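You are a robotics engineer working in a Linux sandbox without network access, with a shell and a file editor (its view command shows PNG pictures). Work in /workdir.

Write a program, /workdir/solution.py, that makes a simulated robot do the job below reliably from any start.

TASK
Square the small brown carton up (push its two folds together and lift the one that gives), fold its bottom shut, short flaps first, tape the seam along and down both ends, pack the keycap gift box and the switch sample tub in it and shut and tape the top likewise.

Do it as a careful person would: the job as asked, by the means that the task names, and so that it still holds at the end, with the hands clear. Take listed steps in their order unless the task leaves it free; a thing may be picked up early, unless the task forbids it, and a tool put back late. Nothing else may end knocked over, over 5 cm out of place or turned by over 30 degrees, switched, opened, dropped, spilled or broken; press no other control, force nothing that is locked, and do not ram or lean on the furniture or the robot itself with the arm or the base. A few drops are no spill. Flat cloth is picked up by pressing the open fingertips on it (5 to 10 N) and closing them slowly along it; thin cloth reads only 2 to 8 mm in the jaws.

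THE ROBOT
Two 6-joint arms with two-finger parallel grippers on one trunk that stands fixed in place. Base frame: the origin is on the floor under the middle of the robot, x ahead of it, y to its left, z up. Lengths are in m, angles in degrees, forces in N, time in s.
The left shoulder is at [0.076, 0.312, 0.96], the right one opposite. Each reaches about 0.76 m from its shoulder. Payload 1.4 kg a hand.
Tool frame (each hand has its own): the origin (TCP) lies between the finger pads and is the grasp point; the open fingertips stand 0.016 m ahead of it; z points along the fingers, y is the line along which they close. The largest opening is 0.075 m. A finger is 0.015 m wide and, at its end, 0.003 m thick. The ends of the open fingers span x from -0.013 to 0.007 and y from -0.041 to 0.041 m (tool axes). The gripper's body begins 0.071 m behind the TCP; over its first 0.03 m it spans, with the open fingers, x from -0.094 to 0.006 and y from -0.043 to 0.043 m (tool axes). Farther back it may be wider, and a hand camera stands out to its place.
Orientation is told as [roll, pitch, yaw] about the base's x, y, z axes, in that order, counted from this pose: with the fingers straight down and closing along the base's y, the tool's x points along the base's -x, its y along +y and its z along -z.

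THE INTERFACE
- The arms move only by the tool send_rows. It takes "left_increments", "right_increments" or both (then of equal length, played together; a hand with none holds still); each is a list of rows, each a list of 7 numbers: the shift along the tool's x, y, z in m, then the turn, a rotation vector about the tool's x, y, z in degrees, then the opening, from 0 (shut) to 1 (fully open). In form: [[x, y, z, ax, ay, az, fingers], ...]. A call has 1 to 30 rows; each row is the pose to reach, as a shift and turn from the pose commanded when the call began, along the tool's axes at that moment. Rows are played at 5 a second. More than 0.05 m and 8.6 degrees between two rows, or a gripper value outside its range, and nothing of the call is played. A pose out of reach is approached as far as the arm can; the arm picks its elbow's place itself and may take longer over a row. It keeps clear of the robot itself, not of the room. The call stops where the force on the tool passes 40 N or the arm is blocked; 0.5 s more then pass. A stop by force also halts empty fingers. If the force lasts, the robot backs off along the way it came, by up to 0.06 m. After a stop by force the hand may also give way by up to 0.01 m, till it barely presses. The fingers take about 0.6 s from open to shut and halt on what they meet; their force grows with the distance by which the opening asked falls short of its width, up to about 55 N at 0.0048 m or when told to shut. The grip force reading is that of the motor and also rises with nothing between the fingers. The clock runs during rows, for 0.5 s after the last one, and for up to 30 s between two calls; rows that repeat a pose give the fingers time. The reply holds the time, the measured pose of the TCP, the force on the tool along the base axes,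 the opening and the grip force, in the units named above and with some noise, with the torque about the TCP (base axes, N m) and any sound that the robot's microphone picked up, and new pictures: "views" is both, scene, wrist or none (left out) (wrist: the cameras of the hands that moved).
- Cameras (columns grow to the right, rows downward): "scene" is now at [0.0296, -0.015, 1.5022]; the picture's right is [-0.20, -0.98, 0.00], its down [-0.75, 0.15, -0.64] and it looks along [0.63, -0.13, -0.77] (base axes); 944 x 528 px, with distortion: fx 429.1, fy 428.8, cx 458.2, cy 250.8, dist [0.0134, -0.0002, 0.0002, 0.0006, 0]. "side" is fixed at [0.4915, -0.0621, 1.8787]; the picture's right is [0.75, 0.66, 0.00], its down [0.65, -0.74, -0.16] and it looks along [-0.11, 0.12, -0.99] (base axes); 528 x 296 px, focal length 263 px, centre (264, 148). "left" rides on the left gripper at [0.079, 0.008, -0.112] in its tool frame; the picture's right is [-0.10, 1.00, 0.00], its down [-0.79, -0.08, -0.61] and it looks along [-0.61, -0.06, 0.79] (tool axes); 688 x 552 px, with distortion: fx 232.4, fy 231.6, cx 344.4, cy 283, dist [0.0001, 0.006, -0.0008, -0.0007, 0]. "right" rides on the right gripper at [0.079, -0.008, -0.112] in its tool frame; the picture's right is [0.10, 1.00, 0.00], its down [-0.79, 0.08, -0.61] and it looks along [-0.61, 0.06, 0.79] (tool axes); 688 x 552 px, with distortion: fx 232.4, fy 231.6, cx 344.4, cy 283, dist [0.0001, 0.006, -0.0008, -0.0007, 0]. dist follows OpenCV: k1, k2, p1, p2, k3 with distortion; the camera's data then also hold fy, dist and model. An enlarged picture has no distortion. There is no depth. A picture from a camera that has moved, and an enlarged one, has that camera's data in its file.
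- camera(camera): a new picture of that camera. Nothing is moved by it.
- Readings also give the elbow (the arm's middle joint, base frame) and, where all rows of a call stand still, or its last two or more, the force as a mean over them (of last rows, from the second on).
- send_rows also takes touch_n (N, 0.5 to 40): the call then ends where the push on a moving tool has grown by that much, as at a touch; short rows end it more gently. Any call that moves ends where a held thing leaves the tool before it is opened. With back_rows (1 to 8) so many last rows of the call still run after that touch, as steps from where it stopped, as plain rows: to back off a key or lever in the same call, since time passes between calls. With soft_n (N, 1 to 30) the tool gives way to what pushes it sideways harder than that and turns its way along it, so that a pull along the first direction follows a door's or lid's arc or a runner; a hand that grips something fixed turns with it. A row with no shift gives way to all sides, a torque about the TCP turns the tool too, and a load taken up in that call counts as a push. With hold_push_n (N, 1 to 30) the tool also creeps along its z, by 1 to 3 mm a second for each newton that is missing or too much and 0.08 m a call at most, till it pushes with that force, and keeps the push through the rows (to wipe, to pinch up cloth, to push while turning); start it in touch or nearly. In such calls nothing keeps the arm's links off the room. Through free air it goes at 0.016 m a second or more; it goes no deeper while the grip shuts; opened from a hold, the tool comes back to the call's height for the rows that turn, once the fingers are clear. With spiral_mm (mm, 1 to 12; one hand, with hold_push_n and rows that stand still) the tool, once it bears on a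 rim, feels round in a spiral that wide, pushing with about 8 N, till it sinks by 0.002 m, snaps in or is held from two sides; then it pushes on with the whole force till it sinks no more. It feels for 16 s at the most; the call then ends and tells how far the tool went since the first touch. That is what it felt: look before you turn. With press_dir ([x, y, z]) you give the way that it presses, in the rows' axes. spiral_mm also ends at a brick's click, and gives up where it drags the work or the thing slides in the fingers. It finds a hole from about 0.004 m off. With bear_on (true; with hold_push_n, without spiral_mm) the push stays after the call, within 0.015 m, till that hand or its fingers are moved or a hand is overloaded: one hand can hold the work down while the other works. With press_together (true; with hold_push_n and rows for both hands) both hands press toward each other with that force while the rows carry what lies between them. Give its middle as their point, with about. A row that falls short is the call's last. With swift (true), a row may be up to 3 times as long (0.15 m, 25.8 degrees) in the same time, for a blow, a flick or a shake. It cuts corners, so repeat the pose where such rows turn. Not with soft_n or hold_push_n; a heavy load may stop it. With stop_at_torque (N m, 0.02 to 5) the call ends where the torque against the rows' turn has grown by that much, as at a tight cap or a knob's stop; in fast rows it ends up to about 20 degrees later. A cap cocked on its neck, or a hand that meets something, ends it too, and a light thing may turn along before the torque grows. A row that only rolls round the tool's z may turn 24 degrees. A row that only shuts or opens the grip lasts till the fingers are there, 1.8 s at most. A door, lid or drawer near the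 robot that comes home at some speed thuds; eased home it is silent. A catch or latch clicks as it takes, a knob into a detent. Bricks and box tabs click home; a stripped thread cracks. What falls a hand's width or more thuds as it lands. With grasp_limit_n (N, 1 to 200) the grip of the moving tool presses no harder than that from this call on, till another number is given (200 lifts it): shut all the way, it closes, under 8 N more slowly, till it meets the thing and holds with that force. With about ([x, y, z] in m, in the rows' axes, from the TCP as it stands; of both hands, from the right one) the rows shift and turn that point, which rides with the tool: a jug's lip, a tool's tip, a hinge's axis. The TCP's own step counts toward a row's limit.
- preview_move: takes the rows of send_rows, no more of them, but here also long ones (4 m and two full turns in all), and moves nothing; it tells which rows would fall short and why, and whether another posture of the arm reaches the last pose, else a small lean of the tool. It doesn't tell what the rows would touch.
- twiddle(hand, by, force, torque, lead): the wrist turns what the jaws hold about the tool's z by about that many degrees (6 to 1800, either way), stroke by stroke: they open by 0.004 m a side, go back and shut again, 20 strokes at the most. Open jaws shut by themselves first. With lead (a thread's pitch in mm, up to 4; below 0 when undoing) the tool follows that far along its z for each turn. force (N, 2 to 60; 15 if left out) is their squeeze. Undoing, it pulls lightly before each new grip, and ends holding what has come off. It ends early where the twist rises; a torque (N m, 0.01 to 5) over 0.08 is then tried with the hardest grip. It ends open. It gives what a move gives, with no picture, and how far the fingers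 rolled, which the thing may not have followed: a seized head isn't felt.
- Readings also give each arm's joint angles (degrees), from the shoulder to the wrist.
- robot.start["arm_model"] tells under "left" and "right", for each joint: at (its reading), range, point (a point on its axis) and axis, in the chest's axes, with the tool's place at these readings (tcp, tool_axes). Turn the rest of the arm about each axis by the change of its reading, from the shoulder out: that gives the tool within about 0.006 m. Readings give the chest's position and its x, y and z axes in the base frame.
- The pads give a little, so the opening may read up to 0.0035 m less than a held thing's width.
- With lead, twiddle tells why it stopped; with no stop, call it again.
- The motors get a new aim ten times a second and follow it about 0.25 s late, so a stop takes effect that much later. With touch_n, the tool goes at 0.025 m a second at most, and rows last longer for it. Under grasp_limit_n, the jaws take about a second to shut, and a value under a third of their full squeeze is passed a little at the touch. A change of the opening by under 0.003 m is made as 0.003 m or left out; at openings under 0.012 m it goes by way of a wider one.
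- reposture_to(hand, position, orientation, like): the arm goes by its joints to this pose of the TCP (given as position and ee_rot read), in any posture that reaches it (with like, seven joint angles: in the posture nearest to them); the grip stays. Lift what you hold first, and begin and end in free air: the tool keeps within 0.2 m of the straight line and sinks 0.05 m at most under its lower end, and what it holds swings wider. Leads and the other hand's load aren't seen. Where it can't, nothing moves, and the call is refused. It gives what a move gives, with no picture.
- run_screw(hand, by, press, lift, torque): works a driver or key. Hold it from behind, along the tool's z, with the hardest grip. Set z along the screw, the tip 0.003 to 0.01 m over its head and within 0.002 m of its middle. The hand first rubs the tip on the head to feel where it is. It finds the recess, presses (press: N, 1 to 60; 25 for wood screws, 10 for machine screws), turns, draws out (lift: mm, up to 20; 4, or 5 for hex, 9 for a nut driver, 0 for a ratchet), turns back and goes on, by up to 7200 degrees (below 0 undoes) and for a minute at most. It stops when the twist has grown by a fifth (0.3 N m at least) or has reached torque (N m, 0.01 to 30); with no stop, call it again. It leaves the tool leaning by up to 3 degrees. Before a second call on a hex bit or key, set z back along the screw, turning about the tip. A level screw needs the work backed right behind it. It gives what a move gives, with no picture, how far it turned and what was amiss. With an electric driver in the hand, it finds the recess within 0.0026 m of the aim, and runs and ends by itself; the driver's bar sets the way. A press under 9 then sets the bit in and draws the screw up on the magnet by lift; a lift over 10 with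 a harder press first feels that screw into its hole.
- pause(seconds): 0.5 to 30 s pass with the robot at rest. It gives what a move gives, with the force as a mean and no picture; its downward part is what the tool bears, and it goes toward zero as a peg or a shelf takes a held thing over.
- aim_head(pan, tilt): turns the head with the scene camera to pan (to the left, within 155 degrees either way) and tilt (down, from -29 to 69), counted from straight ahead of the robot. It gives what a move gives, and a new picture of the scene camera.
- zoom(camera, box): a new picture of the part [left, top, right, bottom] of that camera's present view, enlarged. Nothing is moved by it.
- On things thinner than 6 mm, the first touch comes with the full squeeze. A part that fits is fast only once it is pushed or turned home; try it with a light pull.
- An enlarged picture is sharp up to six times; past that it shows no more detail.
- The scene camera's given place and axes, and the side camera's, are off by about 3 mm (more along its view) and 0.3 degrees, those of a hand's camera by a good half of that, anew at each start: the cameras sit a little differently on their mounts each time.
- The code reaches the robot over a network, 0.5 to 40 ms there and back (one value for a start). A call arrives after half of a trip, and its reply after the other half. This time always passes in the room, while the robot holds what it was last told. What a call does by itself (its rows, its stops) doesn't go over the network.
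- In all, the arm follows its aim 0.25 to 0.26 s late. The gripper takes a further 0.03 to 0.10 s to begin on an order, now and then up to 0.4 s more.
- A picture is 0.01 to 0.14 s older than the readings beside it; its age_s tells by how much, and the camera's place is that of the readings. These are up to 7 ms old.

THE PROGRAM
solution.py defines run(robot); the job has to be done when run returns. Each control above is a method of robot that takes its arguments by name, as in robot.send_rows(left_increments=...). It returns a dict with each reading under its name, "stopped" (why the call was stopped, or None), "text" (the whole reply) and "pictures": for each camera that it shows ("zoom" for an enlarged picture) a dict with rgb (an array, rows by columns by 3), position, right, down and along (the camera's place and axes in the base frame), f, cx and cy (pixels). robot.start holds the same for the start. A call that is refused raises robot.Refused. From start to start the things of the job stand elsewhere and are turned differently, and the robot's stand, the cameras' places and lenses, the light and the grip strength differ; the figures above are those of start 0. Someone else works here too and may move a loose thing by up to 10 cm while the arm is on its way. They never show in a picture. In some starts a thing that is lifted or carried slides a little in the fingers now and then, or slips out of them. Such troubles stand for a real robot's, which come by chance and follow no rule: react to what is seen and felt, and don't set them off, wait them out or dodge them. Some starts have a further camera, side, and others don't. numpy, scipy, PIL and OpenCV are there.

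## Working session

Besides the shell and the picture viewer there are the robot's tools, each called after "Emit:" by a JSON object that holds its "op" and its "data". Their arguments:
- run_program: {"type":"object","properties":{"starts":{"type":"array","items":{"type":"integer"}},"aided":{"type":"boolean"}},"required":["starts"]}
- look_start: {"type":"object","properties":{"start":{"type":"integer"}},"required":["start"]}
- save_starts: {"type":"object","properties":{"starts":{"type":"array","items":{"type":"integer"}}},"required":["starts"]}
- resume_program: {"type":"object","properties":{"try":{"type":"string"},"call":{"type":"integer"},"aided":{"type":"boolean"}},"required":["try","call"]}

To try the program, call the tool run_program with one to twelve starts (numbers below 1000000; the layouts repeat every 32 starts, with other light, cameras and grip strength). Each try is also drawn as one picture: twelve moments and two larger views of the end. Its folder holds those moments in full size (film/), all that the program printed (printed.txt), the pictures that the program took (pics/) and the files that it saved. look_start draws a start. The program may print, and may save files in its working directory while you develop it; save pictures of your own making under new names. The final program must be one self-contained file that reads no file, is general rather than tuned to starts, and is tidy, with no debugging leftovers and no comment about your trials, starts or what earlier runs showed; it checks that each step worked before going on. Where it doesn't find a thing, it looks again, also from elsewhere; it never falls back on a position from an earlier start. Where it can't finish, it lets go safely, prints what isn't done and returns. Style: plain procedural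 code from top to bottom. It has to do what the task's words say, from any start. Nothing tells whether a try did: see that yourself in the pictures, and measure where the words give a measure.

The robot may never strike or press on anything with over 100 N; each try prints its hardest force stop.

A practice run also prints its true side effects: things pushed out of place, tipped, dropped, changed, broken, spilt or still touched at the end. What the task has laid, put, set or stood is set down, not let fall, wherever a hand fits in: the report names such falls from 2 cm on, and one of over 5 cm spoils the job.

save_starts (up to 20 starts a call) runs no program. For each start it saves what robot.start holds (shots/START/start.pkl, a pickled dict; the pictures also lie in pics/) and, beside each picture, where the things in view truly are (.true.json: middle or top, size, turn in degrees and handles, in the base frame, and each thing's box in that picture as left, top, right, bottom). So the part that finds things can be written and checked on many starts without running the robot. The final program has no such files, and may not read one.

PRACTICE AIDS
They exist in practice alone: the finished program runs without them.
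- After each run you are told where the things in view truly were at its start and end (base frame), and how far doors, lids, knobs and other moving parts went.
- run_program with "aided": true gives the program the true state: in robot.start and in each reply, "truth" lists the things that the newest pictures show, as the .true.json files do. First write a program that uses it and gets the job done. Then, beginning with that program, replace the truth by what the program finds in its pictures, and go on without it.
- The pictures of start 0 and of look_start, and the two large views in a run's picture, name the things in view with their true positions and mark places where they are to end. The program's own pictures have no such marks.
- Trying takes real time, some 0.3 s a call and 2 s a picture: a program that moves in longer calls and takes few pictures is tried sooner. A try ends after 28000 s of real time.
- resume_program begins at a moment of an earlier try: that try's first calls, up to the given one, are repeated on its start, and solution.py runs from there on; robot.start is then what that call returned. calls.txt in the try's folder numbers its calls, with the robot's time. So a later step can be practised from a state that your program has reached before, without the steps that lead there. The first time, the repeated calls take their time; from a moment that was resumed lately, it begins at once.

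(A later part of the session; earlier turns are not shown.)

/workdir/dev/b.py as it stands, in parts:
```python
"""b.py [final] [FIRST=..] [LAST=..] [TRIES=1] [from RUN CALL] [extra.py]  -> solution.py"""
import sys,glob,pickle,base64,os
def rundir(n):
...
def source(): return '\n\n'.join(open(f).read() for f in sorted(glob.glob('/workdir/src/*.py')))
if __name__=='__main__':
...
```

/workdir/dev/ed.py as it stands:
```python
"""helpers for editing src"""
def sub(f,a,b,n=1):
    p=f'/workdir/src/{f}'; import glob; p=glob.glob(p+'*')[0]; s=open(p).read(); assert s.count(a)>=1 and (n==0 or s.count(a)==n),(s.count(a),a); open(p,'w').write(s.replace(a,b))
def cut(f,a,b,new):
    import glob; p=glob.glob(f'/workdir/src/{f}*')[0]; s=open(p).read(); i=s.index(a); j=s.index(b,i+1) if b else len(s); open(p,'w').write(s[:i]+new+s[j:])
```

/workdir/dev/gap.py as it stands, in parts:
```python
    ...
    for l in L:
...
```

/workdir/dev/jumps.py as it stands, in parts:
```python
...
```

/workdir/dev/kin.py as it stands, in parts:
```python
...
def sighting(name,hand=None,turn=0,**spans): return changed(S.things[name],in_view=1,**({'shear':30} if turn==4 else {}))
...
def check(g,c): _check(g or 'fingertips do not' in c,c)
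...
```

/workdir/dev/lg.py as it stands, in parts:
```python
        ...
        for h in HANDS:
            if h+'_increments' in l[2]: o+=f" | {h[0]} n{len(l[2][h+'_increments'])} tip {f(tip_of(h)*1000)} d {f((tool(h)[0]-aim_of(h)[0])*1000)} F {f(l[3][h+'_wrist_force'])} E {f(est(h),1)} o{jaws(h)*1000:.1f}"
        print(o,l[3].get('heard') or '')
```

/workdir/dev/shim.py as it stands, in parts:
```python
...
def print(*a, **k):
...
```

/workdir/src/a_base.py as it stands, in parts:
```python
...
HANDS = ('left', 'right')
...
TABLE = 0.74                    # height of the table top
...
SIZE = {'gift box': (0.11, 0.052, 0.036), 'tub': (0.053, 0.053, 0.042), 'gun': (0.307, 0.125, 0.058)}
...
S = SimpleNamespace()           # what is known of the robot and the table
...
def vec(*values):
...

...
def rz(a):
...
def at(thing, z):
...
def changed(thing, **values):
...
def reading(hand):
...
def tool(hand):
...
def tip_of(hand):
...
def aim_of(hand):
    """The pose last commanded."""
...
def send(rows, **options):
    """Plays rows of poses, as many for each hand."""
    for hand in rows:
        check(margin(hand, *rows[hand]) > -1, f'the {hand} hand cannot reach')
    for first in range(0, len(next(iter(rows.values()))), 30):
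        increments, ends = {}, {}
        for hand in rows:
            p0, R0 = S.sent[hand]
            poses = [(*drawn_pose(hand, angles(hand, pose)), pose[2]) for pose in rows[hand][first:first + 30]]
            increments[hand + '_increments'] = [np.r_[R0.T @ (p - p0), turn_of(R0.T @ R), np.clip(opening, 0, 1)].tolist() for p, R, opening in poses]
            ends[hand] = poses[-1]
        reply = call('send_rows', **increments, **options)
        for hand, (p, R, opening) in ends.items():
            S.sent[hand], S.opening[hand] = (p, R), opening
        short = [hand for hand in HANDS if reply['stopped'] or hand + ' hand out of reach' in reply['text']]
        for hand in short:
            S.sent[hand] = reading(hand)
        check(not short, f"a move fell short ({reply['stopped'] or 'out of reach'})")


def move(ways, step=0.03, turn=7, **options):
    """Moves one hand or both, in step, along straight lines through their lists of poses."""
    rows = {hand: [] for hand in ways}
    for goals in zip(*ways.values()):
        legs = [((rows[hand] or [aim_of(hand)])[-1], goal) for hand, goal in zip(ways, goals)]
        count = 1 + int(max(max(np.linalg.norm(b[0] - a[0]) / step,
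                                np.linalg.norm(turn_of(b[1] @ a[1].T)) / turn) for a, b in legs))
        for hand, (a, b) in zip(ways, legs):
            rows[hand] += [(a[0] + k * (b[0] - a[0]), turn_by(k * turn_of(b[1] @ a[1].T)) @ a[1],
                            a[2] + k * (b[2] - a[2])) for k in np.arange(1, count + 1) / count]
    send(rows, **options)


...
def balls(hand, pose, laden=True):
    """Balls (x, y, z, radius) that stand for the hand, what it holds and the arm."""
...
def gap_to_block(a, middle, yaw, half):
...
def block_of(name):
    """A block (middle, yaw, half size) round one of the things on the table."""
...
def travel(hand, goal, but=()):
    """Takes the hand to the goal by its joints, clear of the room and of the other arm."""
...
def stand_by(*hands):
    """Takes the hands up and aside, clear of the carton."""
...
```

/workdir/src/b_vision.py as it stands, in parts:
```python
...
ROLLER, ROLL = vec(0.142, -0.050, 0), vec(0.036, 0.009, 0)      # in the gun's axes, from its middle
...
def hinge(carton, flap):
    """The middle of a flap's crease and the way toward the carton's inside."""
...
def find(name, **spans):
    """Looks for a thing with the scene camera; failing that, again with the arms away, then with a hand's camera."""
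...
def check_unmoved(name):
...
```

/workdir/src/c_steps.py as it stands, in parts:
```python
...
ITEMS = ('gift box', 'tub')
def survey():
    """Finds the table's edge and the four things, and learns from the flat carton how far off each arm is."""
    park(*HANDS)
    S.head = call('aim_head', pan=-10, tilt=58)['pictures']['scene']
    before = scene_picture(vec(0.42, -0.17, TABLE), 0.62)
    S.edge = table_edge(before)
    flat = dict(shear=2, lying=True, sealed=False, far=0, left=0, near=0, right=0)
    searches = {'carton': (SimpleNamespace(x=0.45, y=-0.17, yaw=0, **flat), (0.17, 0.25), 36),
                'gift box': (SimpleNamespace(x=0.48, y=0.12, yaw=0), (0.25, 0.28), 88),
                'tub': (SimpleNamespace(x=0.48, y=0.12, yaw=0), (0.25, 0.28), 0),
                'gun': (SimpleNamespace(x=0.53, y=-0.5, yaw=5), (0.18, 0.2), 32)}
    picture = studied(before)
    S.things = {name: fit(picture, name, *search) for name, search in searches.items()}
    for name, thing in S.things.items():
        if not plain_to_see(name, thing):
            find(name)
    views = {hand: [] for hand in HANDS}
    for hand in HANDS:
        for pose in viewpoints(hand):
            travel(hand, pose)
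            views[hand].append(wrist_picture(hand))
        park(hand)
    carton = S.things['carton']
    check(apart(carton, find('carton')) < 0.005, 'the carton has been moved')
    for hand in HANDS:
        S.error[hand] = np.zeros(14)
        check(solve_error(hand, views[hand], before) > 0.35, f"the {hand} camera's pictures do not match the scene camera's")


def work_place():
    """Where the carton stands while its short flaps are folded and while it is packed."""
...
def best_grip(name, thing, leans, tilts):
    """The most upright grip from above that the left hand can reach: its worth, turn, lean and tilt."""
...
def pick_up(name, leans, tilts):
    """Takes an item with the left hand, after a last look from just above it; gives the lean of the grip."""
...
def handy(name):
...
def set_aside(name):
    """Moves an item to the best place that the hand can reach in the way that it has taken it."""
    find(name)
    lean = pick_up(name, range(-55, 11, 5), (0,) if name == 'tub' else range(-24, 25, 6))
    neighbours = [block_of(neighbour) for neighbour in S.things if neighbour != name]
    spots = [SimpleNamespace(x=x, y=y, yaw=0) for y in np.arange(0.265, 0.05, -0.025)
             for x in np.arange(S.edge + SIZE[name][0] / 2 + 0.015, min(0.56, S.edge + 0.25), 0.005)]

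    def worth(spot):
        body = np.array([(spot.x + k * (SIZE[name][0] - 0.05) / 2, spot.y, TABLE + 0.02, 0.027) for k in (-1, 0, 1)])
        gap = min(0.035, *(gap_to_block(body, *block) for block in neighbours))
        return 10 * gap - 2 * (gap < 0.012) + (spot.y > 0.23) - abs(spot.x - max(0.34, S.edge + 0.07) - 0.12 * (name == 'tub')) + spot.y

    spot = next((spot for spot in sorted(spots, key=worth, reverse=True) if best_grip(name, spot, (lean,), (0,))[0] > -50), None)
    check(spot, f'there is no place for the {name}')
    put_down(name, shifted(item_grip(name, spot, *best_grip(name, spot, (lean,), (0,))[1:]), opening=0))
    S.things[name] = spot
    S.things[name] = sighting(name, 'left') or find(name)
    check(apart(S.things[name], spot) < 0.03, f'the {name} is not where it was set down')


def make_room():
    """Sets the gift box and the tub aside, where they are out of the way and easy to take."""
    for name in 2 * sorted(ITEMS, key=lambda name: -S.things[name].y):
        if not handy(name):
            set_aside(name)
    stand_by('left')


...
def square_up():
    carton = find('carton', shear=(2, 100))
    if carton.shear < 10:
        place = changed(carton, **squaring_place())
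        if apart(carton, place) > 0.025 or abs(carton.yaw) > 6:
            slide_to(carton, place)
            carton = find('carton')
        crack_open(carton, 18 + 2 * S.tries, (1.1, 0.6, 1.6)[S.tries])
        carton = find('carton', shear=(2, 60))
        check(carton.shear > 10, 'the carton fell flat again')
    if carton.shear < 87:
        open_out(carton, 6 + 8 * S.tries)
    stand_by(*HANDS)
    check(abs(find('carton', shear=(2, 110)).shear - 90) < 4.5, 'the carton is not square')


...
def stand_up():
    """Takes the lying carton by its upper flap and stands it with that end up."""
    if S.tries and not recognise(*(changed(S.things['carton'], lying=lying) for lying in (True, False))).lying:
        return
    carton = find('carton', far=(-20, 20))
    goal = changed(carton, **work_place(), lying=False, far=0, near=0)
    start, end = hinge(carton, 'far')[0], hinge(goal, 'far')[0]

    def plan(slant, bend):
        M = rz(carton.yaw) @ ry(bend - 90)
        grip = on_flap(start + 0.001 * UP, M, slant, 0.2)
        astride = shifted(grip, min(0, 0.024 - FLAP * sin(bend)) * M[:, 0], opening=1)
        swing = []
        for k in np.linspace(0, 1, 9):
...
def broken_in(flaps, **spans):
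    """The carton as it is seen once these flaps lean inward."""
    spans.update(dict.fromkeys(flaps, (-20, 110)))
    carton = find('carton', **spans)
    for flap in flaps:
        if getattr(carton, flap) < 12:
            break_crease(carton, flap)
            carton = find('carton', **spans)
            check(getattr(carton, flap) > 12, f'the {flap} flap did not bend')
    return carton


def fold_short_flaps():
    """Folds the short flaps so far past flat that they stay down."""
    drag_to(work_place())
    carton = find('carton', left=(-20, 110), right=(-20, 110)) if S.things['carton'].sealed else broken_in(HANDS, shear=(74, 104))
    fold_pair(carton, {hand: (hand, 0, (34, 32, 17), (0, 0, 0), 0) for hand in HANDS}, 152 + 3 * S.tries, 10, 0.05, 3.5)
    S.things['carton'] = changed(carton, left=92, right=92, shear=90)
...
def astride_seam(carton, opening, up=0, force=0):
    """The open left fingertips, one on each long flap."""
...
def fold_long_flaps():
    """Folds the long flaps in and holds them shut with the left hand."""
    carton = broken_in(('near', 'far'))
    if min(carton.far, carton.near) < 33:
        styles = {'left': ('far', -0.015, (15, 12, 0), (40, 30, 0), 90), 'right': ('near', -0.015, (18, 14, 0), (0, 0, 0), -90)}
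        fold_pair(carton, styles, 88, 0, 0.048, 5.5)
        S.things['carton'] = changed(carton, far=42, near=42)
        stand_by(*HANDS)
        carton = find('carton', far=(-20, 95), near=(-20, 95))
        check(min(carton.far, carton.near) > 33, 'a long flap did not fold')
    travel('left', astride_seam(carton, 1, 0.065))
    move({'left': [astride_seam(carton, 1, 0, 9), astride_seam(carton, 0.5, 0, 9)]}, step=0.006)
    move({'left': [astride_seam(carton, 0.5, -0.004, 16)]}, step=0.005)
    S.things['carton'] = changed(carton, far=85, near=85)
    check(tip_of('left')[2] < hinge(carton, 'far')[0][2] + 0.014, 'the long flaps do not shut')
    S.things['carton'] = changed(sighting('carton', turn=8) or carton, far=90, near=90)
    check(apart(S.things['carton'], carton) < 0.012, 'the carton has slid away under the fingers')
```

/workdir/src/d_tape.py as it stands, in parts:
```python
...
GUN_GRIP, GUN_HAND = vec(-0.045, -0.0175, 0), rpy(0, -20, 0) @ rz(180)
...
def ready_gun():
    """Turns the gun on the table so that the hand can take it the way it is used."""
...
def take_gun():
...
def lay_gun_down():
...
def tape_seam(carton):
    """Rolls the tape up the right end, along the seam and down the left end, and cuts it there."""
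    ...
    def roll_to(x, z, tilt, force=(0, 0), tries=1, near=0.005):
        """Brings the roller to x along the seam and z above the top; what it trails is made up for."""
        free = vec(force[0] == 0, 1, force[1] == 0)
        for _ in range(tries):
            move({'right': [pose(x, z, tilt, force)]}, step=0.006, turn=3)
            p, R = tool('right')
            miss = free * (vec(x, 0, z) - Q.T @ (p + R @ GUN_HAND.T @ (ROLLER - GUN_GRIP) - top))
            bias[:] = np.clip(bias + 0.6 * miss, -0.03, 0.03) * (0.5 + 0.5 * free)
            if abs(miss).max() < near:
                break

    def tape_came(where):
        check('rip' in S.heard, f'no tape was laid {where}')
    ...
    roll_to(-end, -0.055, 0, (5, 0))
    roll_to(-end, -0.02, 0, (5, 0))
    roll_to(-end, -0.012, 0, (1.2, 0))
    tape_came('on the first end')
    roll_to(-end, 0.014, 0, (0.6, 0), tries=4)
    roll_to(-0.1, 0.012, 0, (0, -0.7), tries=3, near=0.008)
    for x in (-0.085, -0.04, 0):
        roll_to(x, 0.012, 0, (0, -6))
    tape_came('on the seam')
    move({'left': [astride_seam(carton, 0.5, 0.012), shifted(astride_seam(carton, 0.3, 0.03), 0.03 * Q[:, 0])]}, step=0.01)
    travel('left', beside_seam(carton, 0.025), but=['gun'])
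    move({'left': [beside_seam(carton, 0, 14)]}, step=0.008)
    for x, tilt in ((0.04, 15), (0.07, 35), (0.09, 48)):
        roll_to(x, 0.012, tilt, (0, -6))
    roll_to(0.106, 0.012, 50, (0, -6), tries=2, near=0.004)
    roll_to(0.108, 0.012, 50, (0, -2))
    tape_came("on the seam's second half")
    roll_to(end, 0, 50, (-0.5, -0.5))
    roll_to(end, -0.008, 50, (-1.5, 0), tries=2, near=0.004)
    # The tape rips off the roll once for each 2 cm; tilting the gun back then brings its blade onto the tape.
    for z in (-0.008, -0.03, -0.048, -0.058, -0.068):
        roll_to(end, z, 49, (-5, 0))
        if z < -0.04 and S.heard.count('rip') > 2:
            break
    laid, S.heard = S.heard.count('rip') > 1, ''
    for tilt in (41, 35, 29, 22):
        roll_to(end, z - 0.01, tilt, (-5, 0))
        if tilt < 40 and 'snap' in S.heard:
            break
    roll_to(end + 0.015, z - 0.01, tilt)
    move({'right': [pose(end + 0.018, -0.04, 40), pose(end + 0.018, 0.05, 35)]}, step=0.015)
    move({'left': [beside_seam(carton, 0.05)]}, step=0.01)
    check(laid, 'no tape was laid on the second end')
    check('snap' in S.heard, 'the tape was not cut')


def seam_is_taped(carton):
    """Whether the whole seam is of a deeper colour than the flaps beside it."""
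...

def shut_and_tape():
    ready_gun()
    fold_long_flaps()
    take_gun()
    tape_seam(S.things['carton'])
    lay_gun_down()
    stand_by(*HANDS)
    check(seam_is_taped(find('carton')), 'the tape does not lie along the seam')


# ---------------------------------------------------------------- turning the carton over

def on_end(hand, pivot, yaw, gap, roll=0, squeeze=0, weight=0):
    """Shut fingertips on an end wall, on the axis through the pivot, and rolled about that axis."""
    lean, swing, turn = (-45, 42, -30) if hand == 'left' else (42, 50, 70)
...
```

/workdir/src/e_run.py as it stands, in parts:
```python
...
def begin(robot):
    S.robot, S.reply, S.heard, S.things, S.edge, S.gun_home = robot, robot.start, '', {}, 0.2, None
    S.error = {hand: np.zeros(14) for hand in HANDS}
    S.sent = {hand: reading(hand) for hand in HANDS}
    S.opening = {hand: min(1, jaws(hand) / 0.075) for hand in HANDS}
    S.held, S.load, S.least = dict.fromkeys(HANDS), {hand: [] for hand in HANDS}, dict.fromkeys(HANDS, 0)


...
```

View /workdir/runs/087_start16/film/10_955s.png

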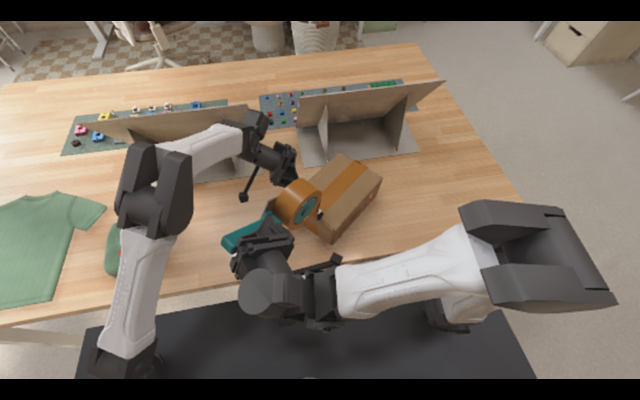

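```bash
cd /workdir/dev; cat > m1.py <<'E'
import sys,pickle,numpy as np
from b import rundir,source
exec(compile(source(),'src','exec'))
for n,cs in (('87_16',(243,254,447,449,451,453,456)),('82_3',(404,406,408,410)),('81_14',(417,419,421,423)),('81_2',(400,402,404,406))):
    L,St=pickle.load(open(rundir(n)+'/log.pkl','rb'))
    for l in L:
        if l[1]=='send_rows' and l[0] in cs:
            d,step,_=pickle.loads(St[l[0]]); vars(S).update(d); S.reply=l[3]
            a,b=(balls(h,(*tool(h),S.opening[h])) for h in HANDS)
            G=np.linalg.norm(a[:,None,:3]-b[None,:,:3],axis=2)-a[:,None,3]-b[None,:,3]; G[:24]=1; i,j=np.unravel_index(G.argmin(),G.shape)
            print(n,l[0],'TCP',(tool('right')[0]*1000).round(),'d',((tool('right')[0]-aim_of('right')[0])*1000).round(),'armgap',round(G.min(),3),i,j,(a[i]*1000).round(),(b[j]*1000).round(),np.round(l[3]['left_joint angles']))
E
python3 m1.py | cut -c1-220
```

```text
87_16 243 TCP [ 432. -177. 1116.] d [4. 1. 7.] armgap 0.075 25 16 [ 333.  -64. 1156.   41.] [ 358. -192. 1187.   18.] [53. 22.  0. 84. 40. 92.  2.]
87_16 254 TCP [ 256.   28. 1035.] d [-7. 20. -5.] armgap 0.058 26 32 [ 243.  198. 1144.   55.] [ 210.   84. 1096.   15.] [ 29.  46.   0.  67.  50.  30. -30.]
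87_16 447 TCP [280.  24. 998.] d [ 2. -6.  0.] armgap 0.048 26 32 [ 273.  185. 1102.   55.] [ 236.   81. 1059.   15.] [ 28.  57.   0.  62.  47.  30. -34.]
87_16 449 TCP [269.  32. 995.] d [-1. -1. -3.] armgap 0.047 26 32 [ 273.  185. 1102.   55.] [ 224.   91. 1053.   15.] [ 28.  57.   0.  62.  47.  30. -34.]
87_16 451 TCP [275.  27. 984.] d [-0. -2.  3.] armgap 0.053 26 32 [ 273.  185. 1102.   55.] [ 228.   90. 1037.   15.] [ 28.  57.   0.  62.  47.  30. -34.]
87_16 453 TCP [294.   9. 950.] d [  3. -10.   9.] armgap 0.086 26 32 [ 273.  185. 1102.   55.] [250.  85. 985.  15.] [ 28.  57.   0.  62.  47.  30. -34.]
87_16 456 TCP [304.   6. 917.] d [  4. -19.  16.] armgap 0.107 26 7 [ 273.  185. 1102.   55.] [217.  63. 982.  18.] [ 28.  57.   0.  62.  47.  30. -34.]
82_3 404 TCP [267.  35. 980.] d [-6. 23. -6.] armgap 0.057 26 32 [ 261.  186. 1118.   55.] [ 223.   94. 1040.   15.] [ 30.  53.   0.  70.  40.  31. -33.]
82_3 406 TCP [273.  30. 945.] d [-7. 24. -6.] armgap 0.081 26 32 [ 261.  186. 1118.   55.] [ 231.   86. 1009.   15.] [ 30.  53.   0.  70.  40.  31. -33.]
82_3 408 TCP [273.  32. 948.] d [-3. -0. -9.] armgap 0.077 26 32 [ 261.  186. 1118.   55.] [ 234.   80. 1020.   15.] [ 30.  53.   0.  70.  40.  31. -33.]
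82_3 410 TCP [ 280.   19. 1068.] d [-3. -0. -9.] armgap 0.058 28 32 [ 306.  158. 1168.   43.] [ 246.   61. 1146.   15.] [ 30.  50.   0.  64.  48.  30. -34.]
81_14 417 TCP [268.  37. 960.] d [-7. 22. -4.] armgap 0.074 26 32 [ 263.  191. 1120.   55.] [ 223.   95. 1020.   15.] [ 28.  53.   0.  70.  39.  30. -32.]
81_14 419 TCP [284.  20. 949.] d [-8. 23. -4.] armgap 0.089 26 32 [ 263.  191. 1120.   55.] [ 245.   70. 1019.   15.] [ 28.  53.   0.  70.  39.  30. -32.]
81_14 421 TCP [ 283.   21. 1068.] d [-3.  1. -9.] armgap 0.061 26 32 [ 263.  191. 1120.   55.] [ 249.   63. 1146.   15.] [ 28.  53.   0.  70.  39.  30. -32.]
81_14 423 TCP [ 402. -392.  989.] d [-6. -1. -6.] armgap 0.25 25 25 [ 532.   43. 1034.   41.] [ 434. -220.  915.   13.] [ 29.  48.   0.  66.  46.  30. -32.]
81_2 400 TCP [269.  32. 981.] d [-7. 22. -7.] armgap 0.05 26 32 [ 273.  184. 1101.   55.] [ 225.   92. 1041.   15.] [ 29.  58.   0.  61.  48.  29. -30.]
81_2 402 TCP [275.  28. 948.] d [-7. 24. -6.] armgap 0.07 26 32 [ 273.  184. 1101.   55.] [ 234.   85. 1011.   15.] [ 29.  58.   0.  61.  48.  29. -30.]
81_2 404 TCP [276.  28. 949.] d [-3. -1. -9.] armgap 0.068 26 32 [ 273.  184. 1101.   55.] [ 238.   77. 1021.   15.] [ 29.  58.   0.  61.  48.  29. -30.]
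81_2 406 TCP [ 282.   15. 1068.] d [ -3.  -1. -11.] armgap 0.062 28 32 [ 317.  157. 1155.   43.] [ 249.   58. 1145.   15.] [ 29.  55.   0.  55.  56.  29. -31.]
```

```bash
cd /workdir/dev; cat > track.py <<'E'
"""track.py RUN_START...: estimated roller x,z (mm) in the second half of each taping"""
import sys,pickle,numpy as np
from b import rundir,source
exec(compile(source(),'src','exec'))
for n in sys.argv[1:]:
    L,St=pickle.load(open(rundir(n)+'/log.pkl','rb')); o={}
    for l in L:
        if l[1]=='send_rows' and 'roll_to' in l[5]:
            d,step,_=pickle.loads(St[l[0]]); vars(S).update(d); S.reply=l[3]; c=S.things['carton']
            p,R=tool('right'); x,y,z=1000*rz(c.yaw+90).T@(p+R@GUN_HAND.T@(ROLLER-GUN_GRIP)-at(c,hinge(c,'far')[0][2]+0.002)); h=str(l[3].get('heard'))
            if x>60 or o.get(step): o[step]=o.get(step,'')+f" {x:.0f},{z:.0f}"+'r'*h.count('rip')+'S'*h.count('snap')
    for k,v in o.items(): print(n,k,v)
E
python3 track.py 87_16 87_13 87_4 87_8 87_10 87_11 87_17 82_6 82_3 | cut -c1-190
```

```text
87_16 7  71,9r 91,8r 108,8r 112,9 125,0 122,-6 118,-5r 119,-30r 119,-48r 119,-58 116,-58S 143,-60
87_16 14  70,8rr 91,8r 109,8r 110,9 117,8 108,8 100,7 74,8r 51,4 41,-0 37,-3 32,-5 11,-9 -1,-11 -9,-13S 27,-17r
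87_13 7  73,10r 91,10r 108,10r 111,11 125,-0 121,-5 118,-6r 119,-30r 119,-48r 118,-58 119,-56S 141,-61
87_13 14  72,10rr 92,10r 106,9r 111,11 125,1 125,-6 122,-9r 122,-30r 123,-48r 122,-57rSS 124,-57 142,-59
87_4 7  73,8r 90,8r 107,8r 107,10 127,-1 120,-6 116,-7r 116,-29r 116,-48r 117,-58 115,-57S 141,-61
87_4 14  72,9rr 90,9r 105,9r 110,11 126,-1 125,-7 119,-8r 120,-32r 120,-48r 119,-56rSS 122,-55 141,-60
87_8 7  72,11r 91,11r 105,11r 117,9 126,1 123,-4 119,-5r 120,-29r 120,-48r 120,-57S 120,-55 140,-62
87_8 14  71,9rr 90,9r 108,9r 110,11 126,0 124,-4 124,-8 119,-7r 119,-29r 120,-49r 120,-57rSS 121,-57 141,-60
87_10 7  71,8r 90,8r 107,8r 111,9 124,-0 121,-5r 117,-4 118,-30r 118,-48r 118,-58 119,-57S 142,-61
87_10 14  70,8r 91,8r 106,8r 110,9 125,-0 124,-3 124,-7 119,-9r 119,-30r 120,-49r 119,-57rSS 121,-58 142,-60
87_11 7  75,13r 91,12r 107,12r 112,14 128,-1 125,-6 120,-6r 121,-31r 121,-49r 121,-56S 121,-54 141,-60
87_11 14  70,8r 89,8r 107,8r 112,10 125,-0 125,-5 119,-7r 119,-30r 119,-48r 120,-59rSS 122,-57 141,-60
87_17 7  73,10r 90,10r 107,10r 109,12 127,-1 123,-5r 118,-6 119,-29r 118,-48r 118,-58S 120,-57 143,-62
82_6 7  72,8r 90,8r 107,8r 112,8 125,0 121,-4 118,-5r 118,-29r 118,-47r 117,-57 116,-56S 141,-63
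82_6 14  75,13r 90,11r 106,11r 111,13 120,11 126,1 127,-11 122,-10r 122,-31r 122,-46 121,-57 122,-54S 142,-61
82_3 7  72,10r 93,9r 110,9r 109,11 122,4 124,-4 124,-7 121,-9r 121,-30r 121,-49r 118,-56S 141,-60
82_3 14  70,7rr 93,7r 109,7r 110,8 123,1 121,-3 123,-8 120,-8r 120,-30r 120,-50r 120,-57rSS 141,-60
```

```bash
cd /workdir/dev; cat > e_.py <<'E'
from ed import *
sub('d',"""        \"\"\"Brings the roller to x along the seam and z above the top; what it trails is made up for.\"\"\"""","""        \"\"\"Brings the roller to x along the seam and z above the top, making up for what it trails; gives its true z.\"\"\"""")
sub('d',"""            miss = free * (vec(x, 0, z) - Q.T @ (p + R @ GUN_HAND.T @ (ROLLER - GUN_GRIP) - top))
""","""            roller = Q.T @ (p + R @ GUN_HAND.T @ (ROLLER - GUN_GRIP) - top)
            miss = free * (vec(x, 0, z) - roller)
""")
sub('d',"""            if abs(miss).max() < near:
                break
""","""            if abs(miss).max() < near:
                break
        return roller[2]
""")
sub('d',"""    roll_to(0.108, 0.012, 50, (0, -2))
    tape_came("on the seam's second half")
    roll_to(end, 0, 50, (-0.5, -0.5))
""","""    level = roll_to(0.108, 0.012, 50, (0, -2))
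    tape_came("on the seam's second half")
    check(any(roll_to(end + beyond, 0, 50, (-0.5, -0.5)) < level - 0.005 for beyond in np.arange(0, 0.03, 0.005)), 'the roller does not get over the end')
""")
sub('d',"""    tape_came('on the seam')
""","""    tape_came('on the seam')
    S.tape = 'begun'
""")
sub('d',"""    check('snap' in S.heard, 'the tape was not cut')
""","""    check('snap' in S.heard, 'the tape was not cut')
    S.tape = 'cut'
""")
cut('d',"def shut_and_tape():","# ---------------------------------------------------------------- turning the carton over",'''def shut_and_tape():
    if S.tape != 'cut':
        ready_gun()
        hold_shut(find('carton') if S.tape else fold_long_flaps())
        take_gun()
        tape_seam(S.things['carton'])
        lay_gun_down()
    stand_by(*HANDS)
    S.tape = 'begun'
    check(seam_is_taped(find('carton')), 'the tape does not lie along the seam')
    S.tape = None


''')
sub('c','''    """Folds the long flaps in and holds them shut with the left hand."""''','''    """Folds the long flaps in so far that they stay half shut; gives the carton as it is then seen."""''')
sub('c',"""    travel('left', astride_seam(carton, 1, 0.065))
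""",'''    return carton


def hold_shut(carton):
    """Presses the long flaps down with the left hand, and leaves it there."""
    travel('left', astride_seam(carton, 1, 0.065))
    check_unmoved('carton')
''')
sub('e',"S.robot, S.reply, S.heard, S.things, S.edge, S.gun_home = robot, robot.start, '', {}, 0.2, None","S.robot, S.reply, S.heard, S.things, S.edge, S.gun_home, S.tape = robot, robot.start, '', {}, 0.2, None, None")
cut('a',"        short = [hand for hand in HANDS if reply['stopped']","def move(",'''        short = [hand for hand in HANDS if reply['stopped'] or hand + ' hand out of reach' in reply['text']]
        miss = max([np.linalg.norm(reading(hand)[0] - S.sent[hand][0]) for hand in short], default=0)
        for hand in short:
            S.sent[hand] = reading(hand)
        check(not reply['stopped'] and miss < 0.015, f"a move fell short ({reply['stopped'] or 'out of reach'})")


''')
E
python3 e_.py; sed -n '/^== 1/,/^== 4/p' ../runs/087_start15/log.txt | cut -c1-130 | grep -v "^\[[0-9]*\] w " | head -40; python3 lg.py 87_15 119 135 | cut -c1-120
```

```text
== 1 [40] t75 making room
[41] tub 503,146 y0 v1.01 e.97 c.99 T 497,143,761 y-79
[54] gift box 561,31 y-77 v1.00 e.92 c.61 T 555,28,758 y103
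[67] gift box 460,190 y-1 v.50 e.89 c.64 T 454,188,758 y179
[69] gift box 460,190 y-1 v1.00 e.92 c.74 T 454,188,758 y179
== 2 [82] t144 squaring the carton up
[83] carton 525,-274 y-8 s2 v1.00 e.56 c.89 T 518,-276,742 y-8 Kw=178 lw=2
[86] carton 525,-274 y-8 v.83 e.58 c.86 T 518,-276,742 y-8 Kw=178 lw=2
[92] carton 484,-165 y2 v1.00 e.58 c.91 T 479,-168,742 y2 Kw=178 lw=2
[95] carton 484,-165 y2 v1.00 e.55 c.89 T 479,-168,742 y2 Kw=178 lw=2
[101] carton 484,-147 y1 s31 v.98 e.54 c.85 T 477,-149,742 y1 Kw=149 lw=31
[104] carton 484,-155 y1 s18 v1.00 e.53 c.86 T 479,-157,742 y2 Kw=163 lw=17
[118] carton 481,-75 y2 s91 v1.00 e.61 c.85 T 474,-77,742 y2 Kw=89 lw=91 rw=91
== 3 [118] t240 standing the carton bottom up
[119] carton 481,-75 y2 f0 v1.00 e.61 c.85 T 474,-77,742 y2 Kw=89 lw=91 rw=91
[121] carton 481,-75 y2 v.80 e.60 c.85 T 474,-77,742 y2 Kw=89 lw=91 rw=91
While standing the carton bottom up: the left hand cannot reach.
[135] carton 550,45 y9 v.98 e.28 c.83 T 474,24,881 y21 t90 Kw=92 lw=88 rw=88
[135] carton 497,14 y13 v.93 e.36 c.83 T 474,24,881 y21 t90 Kw=92 lw=88 rw=88
== 4 [135] t278 folding the bottom's short flaps
120 t251 travel | l n28 tip 353,-17,934 d 0,0,1 F 0,-2,-2 E 0.0,0.1,-0.2 o75.0 
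122 t254 stand_up | l n5 tip 402,-72,905 d 1,1,1 F -3,1,3 E 0.8,-0.8,-0.4 o75.0 
123 t259 stand_up | l n5 tip 401,-72,901 d -1,0,-2 F 0,-0,2 E 0.7,-0.5,0.1 o15.4 
124 t260 shut_on | l n1 tip 402,-72,906 d 1,0,2 F 0,-1,1 E -0.0,-0.1,-0.5 o3.0 
125 t265 stand_up | l n22 tip 544,63,982 d 1,3,0 F 5,-2,4 E 0.3,-1.6,-0.6 o3.0 
126 t266 lower | l n1 tip 546,62,979 d 3,1,2 F 3,-1,4 E 0.1,-1.2,-1.2 o3.0 
127 t267 lower | l n1 tip 547,60,978 d 4,-1,6 F 6,-2,5 E 0.1,-1.0,-2.2 o3.2 
128 t268 lower | l n1 tip 543,61,977 d -0,1,0 F -4,0,-2 E 0.1,-0.2,-0.4 o3.0 
130 t271 set_down | l n1 tip 543,61,977 d 0,0,0 F -3,0,-2 E 0.0,-0.1,-0.2 o3.0 
131 t272 release | l n1 tip 543,60,976 d -0,0,-0 F -0,-0,-1 E -0.3,0.2,0.0 o61.3 
132 t273 back_away | l n3 tip 536,82,1001 d 1,0,-0 F 6,-1,2 E -0.5,0.1,0.3 o61.3 
133 t274 back_away | l n3 tip 528,104,1025 d 1,0,-1 F -2,-0,-2 E -0.4,0.0,0.4 o61.3 
134 t278 travel | l n13 tip 304,421,1005 d 1,-0,0 F 3,2,2 E -0.1,0.0,-0.4 o61.3 
```

```bash
cd /workdir/dev; cat > m1.py <<'E'
import sys,pickle,numpy as np
from b import rundir,source
exec(compile(source(),'src','exec'))
L,St=pickle.load(open(rundir('87_15')+'/log.pkl','rb'))
d,step,_=pickle.loads(St[75]); vars(S).update(d)
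print(S.edge,{n:(round(t.x,3),round(t.y,3),round(t.yaw)) for n,t in S.things.items()},S.held)
name='gift box'; neighbours=[block_of(n) for n in S.things if n!=name]
for y in (0.265,0.24,0.215,0.19):
  for x in (0.456,0.461):
    spot=SimpleNamespace(x=x,y=y,yaw=0); body=np.array([(spot.x+k*0.03,spot.y,TABLE+0.02,0.027) for k in(-1,0,1)])
    print(x,y,[round(gap_to_block(body,*b),3) for b in neighbours],best_grip(name,spot,(0,),(0,)))
E
python3 m1.py; grep "\] w " ../runs/087_start15/log.txt | cut -c1-100 | head; python3 lg.py 87_15 44 53 | cut -c1-100
```

```text
0.3920000000000002 {'carton': (np.float64(0.525), np.float64(-0.274), -8), 'gift box': (np.float64(0.46), np.float64(0.192), 0), 'tub': (np.float64(0.552), np.float64(0.268), 0), 'gun': (np.float64(0.604), np.float64(-0.599), 4)} {'left': 'gift box', 'right': None}
0.456 0.265 [np.float64(0.311), np.float64(0.013), np.float64(0.78)] (np.float64(12.0), 0, 0, 0)
0.461 0.265 [np.float64(0.312), np.float64(0.008), np.float64(0.78)] (np.float64(12.0), 0, 0, 0)
0.456 0.24 [np.float64(0.287), np.float64(0.013), np.float64(0.755)] (np.float64(12.0), 0, 0, 0)
0.461 0.24 [np.float64(0.287), np.float64(0.008), np.float64(0.755)] (np.float64(12.0), 0, 0, 0)
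0.456 0.215 [np.float64(0.262), np.float64(0.02), np.float64(0.73)] (np.float64(12.0), 0, 0, 0)
0.461 0.215 [np.float64(0.262), np.float64(0.016), np.float64(0.73)] (np.float64(12.0), 0, 0, 0)
0.456 0.19 [np.float64(0.237), np.float64(0.038), np.float64(0.705)] (np.float64(12.0), 0, 0, 0)
0.461 0.19 [np.float64(0.237), np.float64(0.035), np.float64(0.705)] (np.float64(12.0), 0, 0, 0)
[43] w tub 498,148 y0 v.56 e.87 c.99 T 497,143,761 y-79
[53] w tub 552,268 y0 v.50 e.90 c.98 T 552,264,761 y-18
[56] w gift box 556,31 y-77 v.89 e.73 c.84 T 555,28,758 y103
[66] w gift box 459,192 y-1 v.89 e.85 c.71 T 454,188,758 y179
[71] w gift box 460,192 y0 v.66 e.92 c.92 T 454,188,758 y179
[81] w gift box 463,190 y-0 v.66 e.92 c.91 T 457,188,758 y180
[165] w carton 438,107 y5 f28 n-21 v.25 e.48 c.62 T 507,35,881 y26 t89 Kw=96 lw=84 rw=84
44 t85 travel | l n1 tip 497,147,799 d -0,-0,-0 F 5,-1,-0 E 0.1,0.2,0.4 o75.0 
45 t86 pick_up | l n4 tip 497,147,755 d -0,-1,1 F -4,1,1 E -0.1,0.1,-0.5 o75.0 
46 t89 shut_on | l n1 tip 497,148,754 d -1,0,-0 F -0,-1,-0 E -0.0,0.2,0.5 o51.6 
47 t90 pick_up | l n4 tip 497,148,807 d -0,1,-2 F -1,-0,-1 E 0.1,0.4,1.6 o51.6 
48 t92 travel | l n9 tip 558,265,809 d -0,-0,-0 F -7,0,-0 E 0.1,0.0,0.3 o51.6 
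49 t94 put_down | l n3 tip 557,265,767 d -1,-0,1 F 1,0,1 E 0.2,-0.2,-0.9 o51.6 
50 t95 put_down | l n3 tip 558,265,755 d -0,-0,1 F 2,-0,-0 E 0.3,-0.2,-0.9 o51.6 
51 t96 release | l n1 tip 559,264,755 d 0,-1,1 F -4,-1,0 E 0.2,-0.1,-0.6 o74.5 
52 t97 put_down | l n2 tip 558,265,814 d -0,0,-0 F 7,0,0 E 0.1,-0.0,0.1 o74.5 
```

```bash
cd /workdir/dev; cat > e_.py <<'E'
from ed import *
sub('c',"S.edge + SIZE[name][0] / 2 + 0.015, min(0.56","S.edge + SIZE[name][0] / 2, min(0.565")
sub('c',"2 * (gap < 0.012) + (spot.y > 0.23) - abs(spot.x - max(0.34, S.edge + 0.07)","2 * (gap < 0.008) + (spot.y > 0.23) - abs(spot.x - max(0.34, S.edge + 0.06)")
sub('c',"""        if not handy(name):
            set_aside(name)
    stand_by('left')
""","""        S.things[name] = sighting(name) or S.things[name]
        if not handy(name):
            set_aside(name)
            stand_by('left')
    check(min(map(right_side, ITEMS)) > 0.18, "an item is still in the carton's way")
""")
sub('c',"""    carton = find('carton', far=(-20, 20))
    goal = changed(carton, **work_place()""","""    make_room()
    carton = find('carton', far=(-20, 20))
    goal = changed(carton, **work_place()""")
sub('d',"""    carton = find('carton')
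    goal = changed(carton, x=work_place()['x'], y=-0.04, yaw=10)""","""    make_room()
    carton = find('carton')
    goal = changed(carton, x=work_place()['x'], y=-0.04, yaw=10)""")
sub('d',"""    find(name)
    pick_up(name, (0, -4, 4), (0,) if name == 'tub' else (0, -4, 4))""","""    upright = (0, -4, 4), (0,) if name == 'tub' else (0, -4, 4)
    if best_grip(name, find(name), *upright)[0] < -50:
        set_aside(name)
    pick_up(name, *upright)""")
E
python3 e_.py; python3 lg.py 87_4 78 130 | grep crack_open | cut -c1-190; grep "carton" ../runs/087_start4/log.txt | sed -n '/^\[\([6-9][0-9]\|1[0-2][0-9]\)\]/p' | cut -c1-100
```

```text
81 t143 crack_open | l n2 tip 443,67,756 d -1,1,1 F -3,0,2 E -0.1,-1.1,-1.3 o0.0 | r n2 tip 443,-333,758 d -2,-2,3 F -1,0,1 E -0.0,1.2,-3.3 o0.0 
82 t146 crack_open | l n8 tip 444,68,737 d 1,-10,12 F 2,1,10 E 0.2,0.1,-6.7 o0.0 | r n8 tip 443,-334,744 d -2,-1,5 F -1,1,1 E -0.2,1.6,-6.0 o0.0 
83 t148 crack_open | l n8 tip 443,67,737 d -1,-4,11 F -3,4,10 E 0.3,-2.8,-7.9 o0.0 | r n8 tip 441,-305,749 d -3,-8,2 F -5,-0,1 E 0.0,2.9,-4.0 o0.0 
84 t154 crack_open | l n30 tip 449,51,738 d 2,-6,6 F -4,-1,6 E -0.2,0.4,-2.7 o0.0 | r n30 tip 436,-256,816 d -3,-2,3 F -1,-1,-1 E -0.0,1.8,-3.7 o0.0 
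85 t156 crack_open | l n6 tip 451,53,738 d 4,-10,9 F 0,-1,4 E -0.4,2.3,-2.6 o0.0 | r n6 tip 439,-258,835 d -2,-2,4 F 1,0,-2 E -0.2,2.3,-4.8 o0.0 
99 t180 crack_open | l n2 tip 446,57,754 d 1,1,-1 F 0,-1,1 E -0.1,-0.3,0.1 o0.0 | r n2 tip 445,-341,755 d 1,-0,-0 F 2,-1,-0 E -0.0,0.1,0.3 o0.0 
100 t182 crack_open | l n8 tip 445,59,737 d 1,-10,12 F -0,-0,11 E 0.1,0.6,-6.3 o0.0 | r n8 tip 444,-342,739 d 0,0,0 F 1,0,2 E -0.0,-0.1,-0.3 o0.0 
101 t184 crack_open | l n8 tip 444,56,737 d -2,-5,11 F 0,4,12 E 0.4,-2.2,-7.2 o0.0 | r n8 tip 444,-315,739 d 0,-7,-2 F 2,-5,3 E 0.2,2.0,1.1 o0.0 
102 t190 crack_open | l n30 tip 442,53,738 d -7,16,3 F -3,16,16 E 0.6,-11.7,-11.0 o0.0 | r n30 tip 442,-306,783 d 6,-53,-21 F -1,-19,0 E 0.7,15.9,1.8 o0.0 
103 t193 crack_open | l n9 tip 444,56,738 d -4,2,9 F -4,8,13 E 0.6,-5.5,-8.9 o0.0 | r n9 tip 445,-303,814 d 4,-35,-11 F 2,-14,2 E 0.2,10.3,0.9 o0.0 
125 t235 crack_open | l n2 tip 437,67,757 d 1,-0,2 F -7,0,1 E -0.0,-1.1,-1.4 o0.0 | r n2 tip 434,-330,754 d -1,-1,-1 F -0,0,1 E -0.1,-0.0,1.8 o0.0 
126 t238 crack_open | l n8 tip 437,69,737 d 2,-11,12 F -1,-1,8 E -0.0,0.4,-6.4 o0.0 | r n8 tip 435,-331,738 d -1,-0,0 F -2,-0,3 E 0.0,0.1,-0.0 o0.0 
127 t240 crack_open | l n8 tip 436,68,737 d -1,-5,10 F 2,2,10 E 0.2,-2.0,-7.3 o0.0 | r n8 tip 436,-304,739 d 1,-8,-3 F 0,-5,4 E 0.2,2.1,0.8 o0.0 
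128 t246 crack_open | l n30 tip 434,63,738 d -8,20,-0 F 2,20,19 E 0.5,-13.9,-11.3 o0.0 | r n30 tip 432,-292,781 d 5,-59,-25 F -3,-22,3 E 0.3,18.7,0.6 o0.0 
129 t249 crack_open | l n11 tip 435,66,738 d -3,1,8 F -1,7,15 E 0.3,-4.8,-8.2 o0.0 | r n11 tip 434,-282,816 d 1,-25,-9 F 1,-10,2 E 0.4,7.3,1.9 o0.0 
[67] carton 505,-100 y-1 s3 v1.00 e.46 c.88 T 505,-100,742 y0 Kw=178 lw=2
[70] carton 505,-100 y-0 v.83 e.50 c.86 T 505,-100,742 y0 Kw=178 lw=2
[77] carton 444,-126 y0 v1.00 e.55 c.86 T 444,-126,742 y0 Kw=178 lw=2
[80] carton 445,-126 y-0 v1.00 e.46 c.85 T 444,-126,742 y0 Kw=178 lw=2
[86] carton 443,-136 y-1 s5 v.95 e.42 c.86 T 446,-136,742 y0 Kw=178 lw=2
[94] carton 445,-136 y-0 s3 v1.00 e.50 c.86 T 446,-136,742 y0 Kw=178 lw=2
[98] carton 445,-136 y-1 v1.00 e.47 c.85 T 446,-136,742 y0 Kw=178 lw=2
[104] carton 437,-125 y-2 s23 v.99 e.33 c.82 T 448,-127,763 y1 t11 Kw=178 lw=2
[112] carton 444,-97 y-2 s3 v1.00 e.52 c.86 T 446,-98,742 y-1 Kw=178 lw=2
[115] carton 444,-98 y-2 v.82 e.54 c.86 T 446,-98,742 y-1 Kw=178 lw=2
[121] carton 436,-124 y-0 v1.00 e.53 c.86 T 436,-125,742 y0 Kw=178 lw=2
[124] carton 437,-124 y-0 v1.00 e.47 c.85 T 436,-125,742 y0 Kw=178 lw=2
```

```bash
cd /workdir/dev; python3 lg.py 87_4 1 97 | grep "| r " | sed 's/| l [^|]*//' | awk '{print $1,$3,$8,"d",$10}' | tr '\n' ';' | cut -c1-1800; cat > offs.py <<'E'
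"""offs.py GLOB: unloaded offset (mm) at the end of travels: runs of calls where it exceeds 3 mm"""
import sys,glob,pickle,numpy as np
from b import source
exec(compile(source(),'src','exec'))
for d in sorted(sum((glob.glob('/workdir/runs/'+g) for g in sys.argv[1:]),[])):
    L,St=pickle.load(open(d+'/log.pkl','rb')); o={h:[] for h in HANDS}
    for l in L:
        if l[1]=='send_rows' and 'travel' in l[5]:
            vars(S).update(pickle.loads(St[l[0]])[0]); S.reply=l[3]
            for h in HANDS:
                if h+'_increments' in l[2] and not S.load[h]: o[h].append((l[0],1000*np.linalg.norm(reading(h)[0]-S.sent[h][0])))
    print(d[-12:],*(f"{h[0]} med {np.median([v for _,v in o[h]]):.1f} >3: {[f'{n}:{v:.0f}' for n,v in o[h] if v>3][:10]}".replace("'",'') for h in HANDS))
E
echo; python3 offs.py '087*' | cut -c1-260
```

```text
2 travel 170,-581,1014 d -1,2,-1;22 travel 340,-224,889 d -0,-1,-0;24 travel 478,-119,835 d -2,-1,-2;26 travel 347,-116,905 d -3,1,-0;28 travel 423,-120,829 d -0,-2,-1;30 travel 387,62,847 d 1,-1,1;32 travel 481,-109,875 d -2,-0,1;34 travel 393,-25,915 d 1,-1,0;36 travel 365,129,894 d 2,-2,0;38 travel 172,-584,1012 d 1,-2,-2;69 travel 508,-219,785 d 0,-0,1;71 slide_to 502,-221,752 d -0,2,4;72 slide_to 438,-252,753 d 11,4,4;73 slide_to 431,-254,793 d -0,-1,-1;75 travel 304,-419,999 d 0,0,0;76 travel 303,-421,1007 d -0,-1,3;79 travel 442,-332,791 d -2,-1,1;81 crack_open 443,-333,758 d -2,-2,3;82 crack_open 443,-334,744 d -2,-1,5;83 crack_open 441,-305,749 d -3,-8,2;84 crack_open 436,-256,816 d -3,-2,3;85 crack_open 439,-258,835 d -2,-2,4;90 back_away 439,-269,867 d -2,-1,3;91 back_away 440,-282,899 d -2,-2,3;93 travel 301,-421,1010 d -2,-0,6;96 travel 440,-343,796 d 0,0,0;97 travel 444,-341,789 d 1,-1,-0;

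/087_start10 l med 1.2 >3: [] r med 1.0 >3: []
/087_start11 l med 2.3 >3: [21:4, 54:4, 77:4, 167:4, 223:4, 277:4, 308:4, 378:4, 389:3, 421:3] r med 2.1 >3: [36:3, 90:4, 142:4, 178:3, 221:4, 282:4, 410:5, 480:4, 483:6]
/087_start13 l med 1.1 >3: [] r med 1.1 >3: []
/087_start15 l med 1.1 >3: [84:3] r med 1.0 >3: []
/087_start16 l med 1.9 >3: [57:3, 125:3, 168:3, 221:4, 244:3, 402:4] r med 1.5 >3: [102:3, 207:3]
/087_start17 l med 2.6 >3: [5:4, 9:3, 19:3, 21:4, 66:5, 74:4, 100:4, 149:3, 162:3, 174:3] r med 2.3 >3: [2:3, 30:3, 36:4, 78:3, 90:4, 282:5, 304:4, 321:4]
s/087_start4 l med 2.5 >3: [21:5, 41:5, 43:4, 92:3, 110:5, 149:5, 233:4, 247:3, 264:3, 287:4] r med 2.7 >3: [26:3, 38:3, 76:3, 93:6, 120:5, 135:4, 146:4, 179:4, 187:4, 193:3]
s/087_start8 l med 2.0 >3: [190:3, 221:3, 326:4, 329:4, 339:3, 442:3] r med 1.6 >3: [38:3, 179:4, 417:3]
```

```bash
cd /workdir/dev; cat > crack.py <<'E'
"""crack.py GLOB: table touch of both tips in crack_open"""
import sys,glob,pickle,numpy as np
from b import source
exec(compile(source(),'src','exec'))
for d in sorted(sum((glob.glob('/workdir/runs/'+g) for g in sys.argv[1:]),[])):
    L,St=pickle.load(open(d+'/log.pkl','rb')); o=''; k=0; last=0; rs=[]
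    for l in L:
        if l[1]=='send_rows' and l[5][-3:]==['travel','move','send']: rs.append(l[0])
        if l[1]=='send_rows' and 'crack_open' in l[5] and 'travel' not in l[5]:
            vars(S).update(pickle.loads(St[l[0]])[0]); S.reply=l[3]; k=k+1 if l[0]-last<2 else 0; last=l[0]
            z=lambda h:f"{1000*(tip_of(h)[2]-TABLE):.1f}({1000*(tool(h)[0]-aim_of(h)[0])[2]:.1f})"
            if k==1: o+=f" | L{z('left')} R{z('right')}"
            if k==2: o+=f" >{z('right')}"
    print(d[-11:],o,'resync',rs)
E
python3 crack.py '087*' '082*' '081*' '079*' | cut -c1-200
```

```text
/079_start0  | L-4.8(10.7) R-1.3(0.4) >0.5(-1.1) | L38.4(-1.6) R83.5(-1.4) resync []
/079_start1  | L-1.7(14.0) R-0.5(1.3) >0.4(-2.0) | L39.2(-0.8) R84.7(-1.1) resync []
/079_start3  | L-3.3(10.7) R-0.6(0.7) >0.4(-1.9) | L38.8(-1.2) R85.6(0.1) resync []
/079_start7  | L-2.2(15.1) R0.7(2.6) >2.9(-0.7) | L39.7(-0.3) R87.9(0.9) resync []
081_start12  | L-3.7(12.2) R-0.5(1.2) >0.6(-1.7) | L38.2(-1.8) R83.9(-1.9) resync []
081_start14  | L-3.3(12.1) R-0.3(1.4) >0.3(-2.3) | L38.8(-1.2) R85.9(0.0) resync []
/081_start2  | L-4.0(10.4) R-0.8(0.9) >0.6(-1.6) | L38.7(-1.3) R84.5(-0.9) resync []
081_start22  resync []
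081_start29  | L-3.1(12.8) R-0.4(1.4) >0.7(-1.7) | L36.5(-3.5) R84.9(-0.9) resync []
/081_start3  | L-3.6(10.9) R-0.9(0.7) >1.2(-0.8) | L38.9(-1.1) R85.4(0.1) resync [205, 207]
/081_start6  | L-4.4(12.8) R-1.3(0.9) >-0.9(-2.5) | L38.7(-1.3) R85.0(0.0) resync [226, 244]
/081_start9  | L-2.1(13.7) R-0.4(1.4) >0.3(-2.1) | L40.6(0.6) R84.7(-1.1) resync []
082_start22  | L-2.9(13.1) R1.1(2.7) >1.9(-2.0) | L38.0(-2.0) R86.3(-1.0) resync [157, 160]
/082_start3  | L-3.8(10.7) R-1.4(0.1) >1.2(-0.2) | L38.7(-1.3) R84.9(0.2) resync []
/082_start5  | L-3.1(13.0) R-1.4(0.7) >-0.4(-2.0) | L38.5(-1.5) R84.6(-0.4) resync []
/082_start6  | L-4.3(13.0) R-1.6(0.5) >-0.3(-1.6) | L37.6(-2.4) R83.6(-1.0) resync []
087_start10  | L-2.7(12.0) R-1.0(0.6) >0.9(-0.9) | L40.3(0.2) R83.5(-1.6) resync []
087_start11  | L-1.9(13.9) R-0.8(0.9) >0.3(-1.7) | L40.0(-0.1) R83.7(-1.6) resync []
087_start13  | L-2.7(12.9) R-0.6(1.0) >0.3(-1.9) | L38.4(-1.7) R84.9(-0.7) resync []
087_start15  | L-4.1(13.5) R0.8(2.7) >1.9(-1.7) | L38.9(-1.1) R85.7(-1.3) resync []
087_start16  | L-3.1(12.7) R-0.4(1.3) >0.1(-2.4) | L40.3(0.2) R84.4(-1.4) resync []
087_start17  | L-1.9(13.2) R-0.4(1.3) >1.2(-1.3) | L39.1(-1.0) R82.4(-3.4) resync [129, 167, 279]
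/087_start4  | L-2.9(12.4) R3.7(5.4) >8.9(2.3) | L-3.2(12.3) R-1.4(0.3) >-0.9(-2.4) | L-2.7(12.3) R-1.6(0.1) >-1.2(-2.5) | L40.4(0.4) R81.9(-2.7) resync [76, 97]
/087_start8  | L-1.6(14.3) R0.7(2.6) >1.3(-2.2) | L39.9(-0.1) R85.1(-1.8) resync []
```

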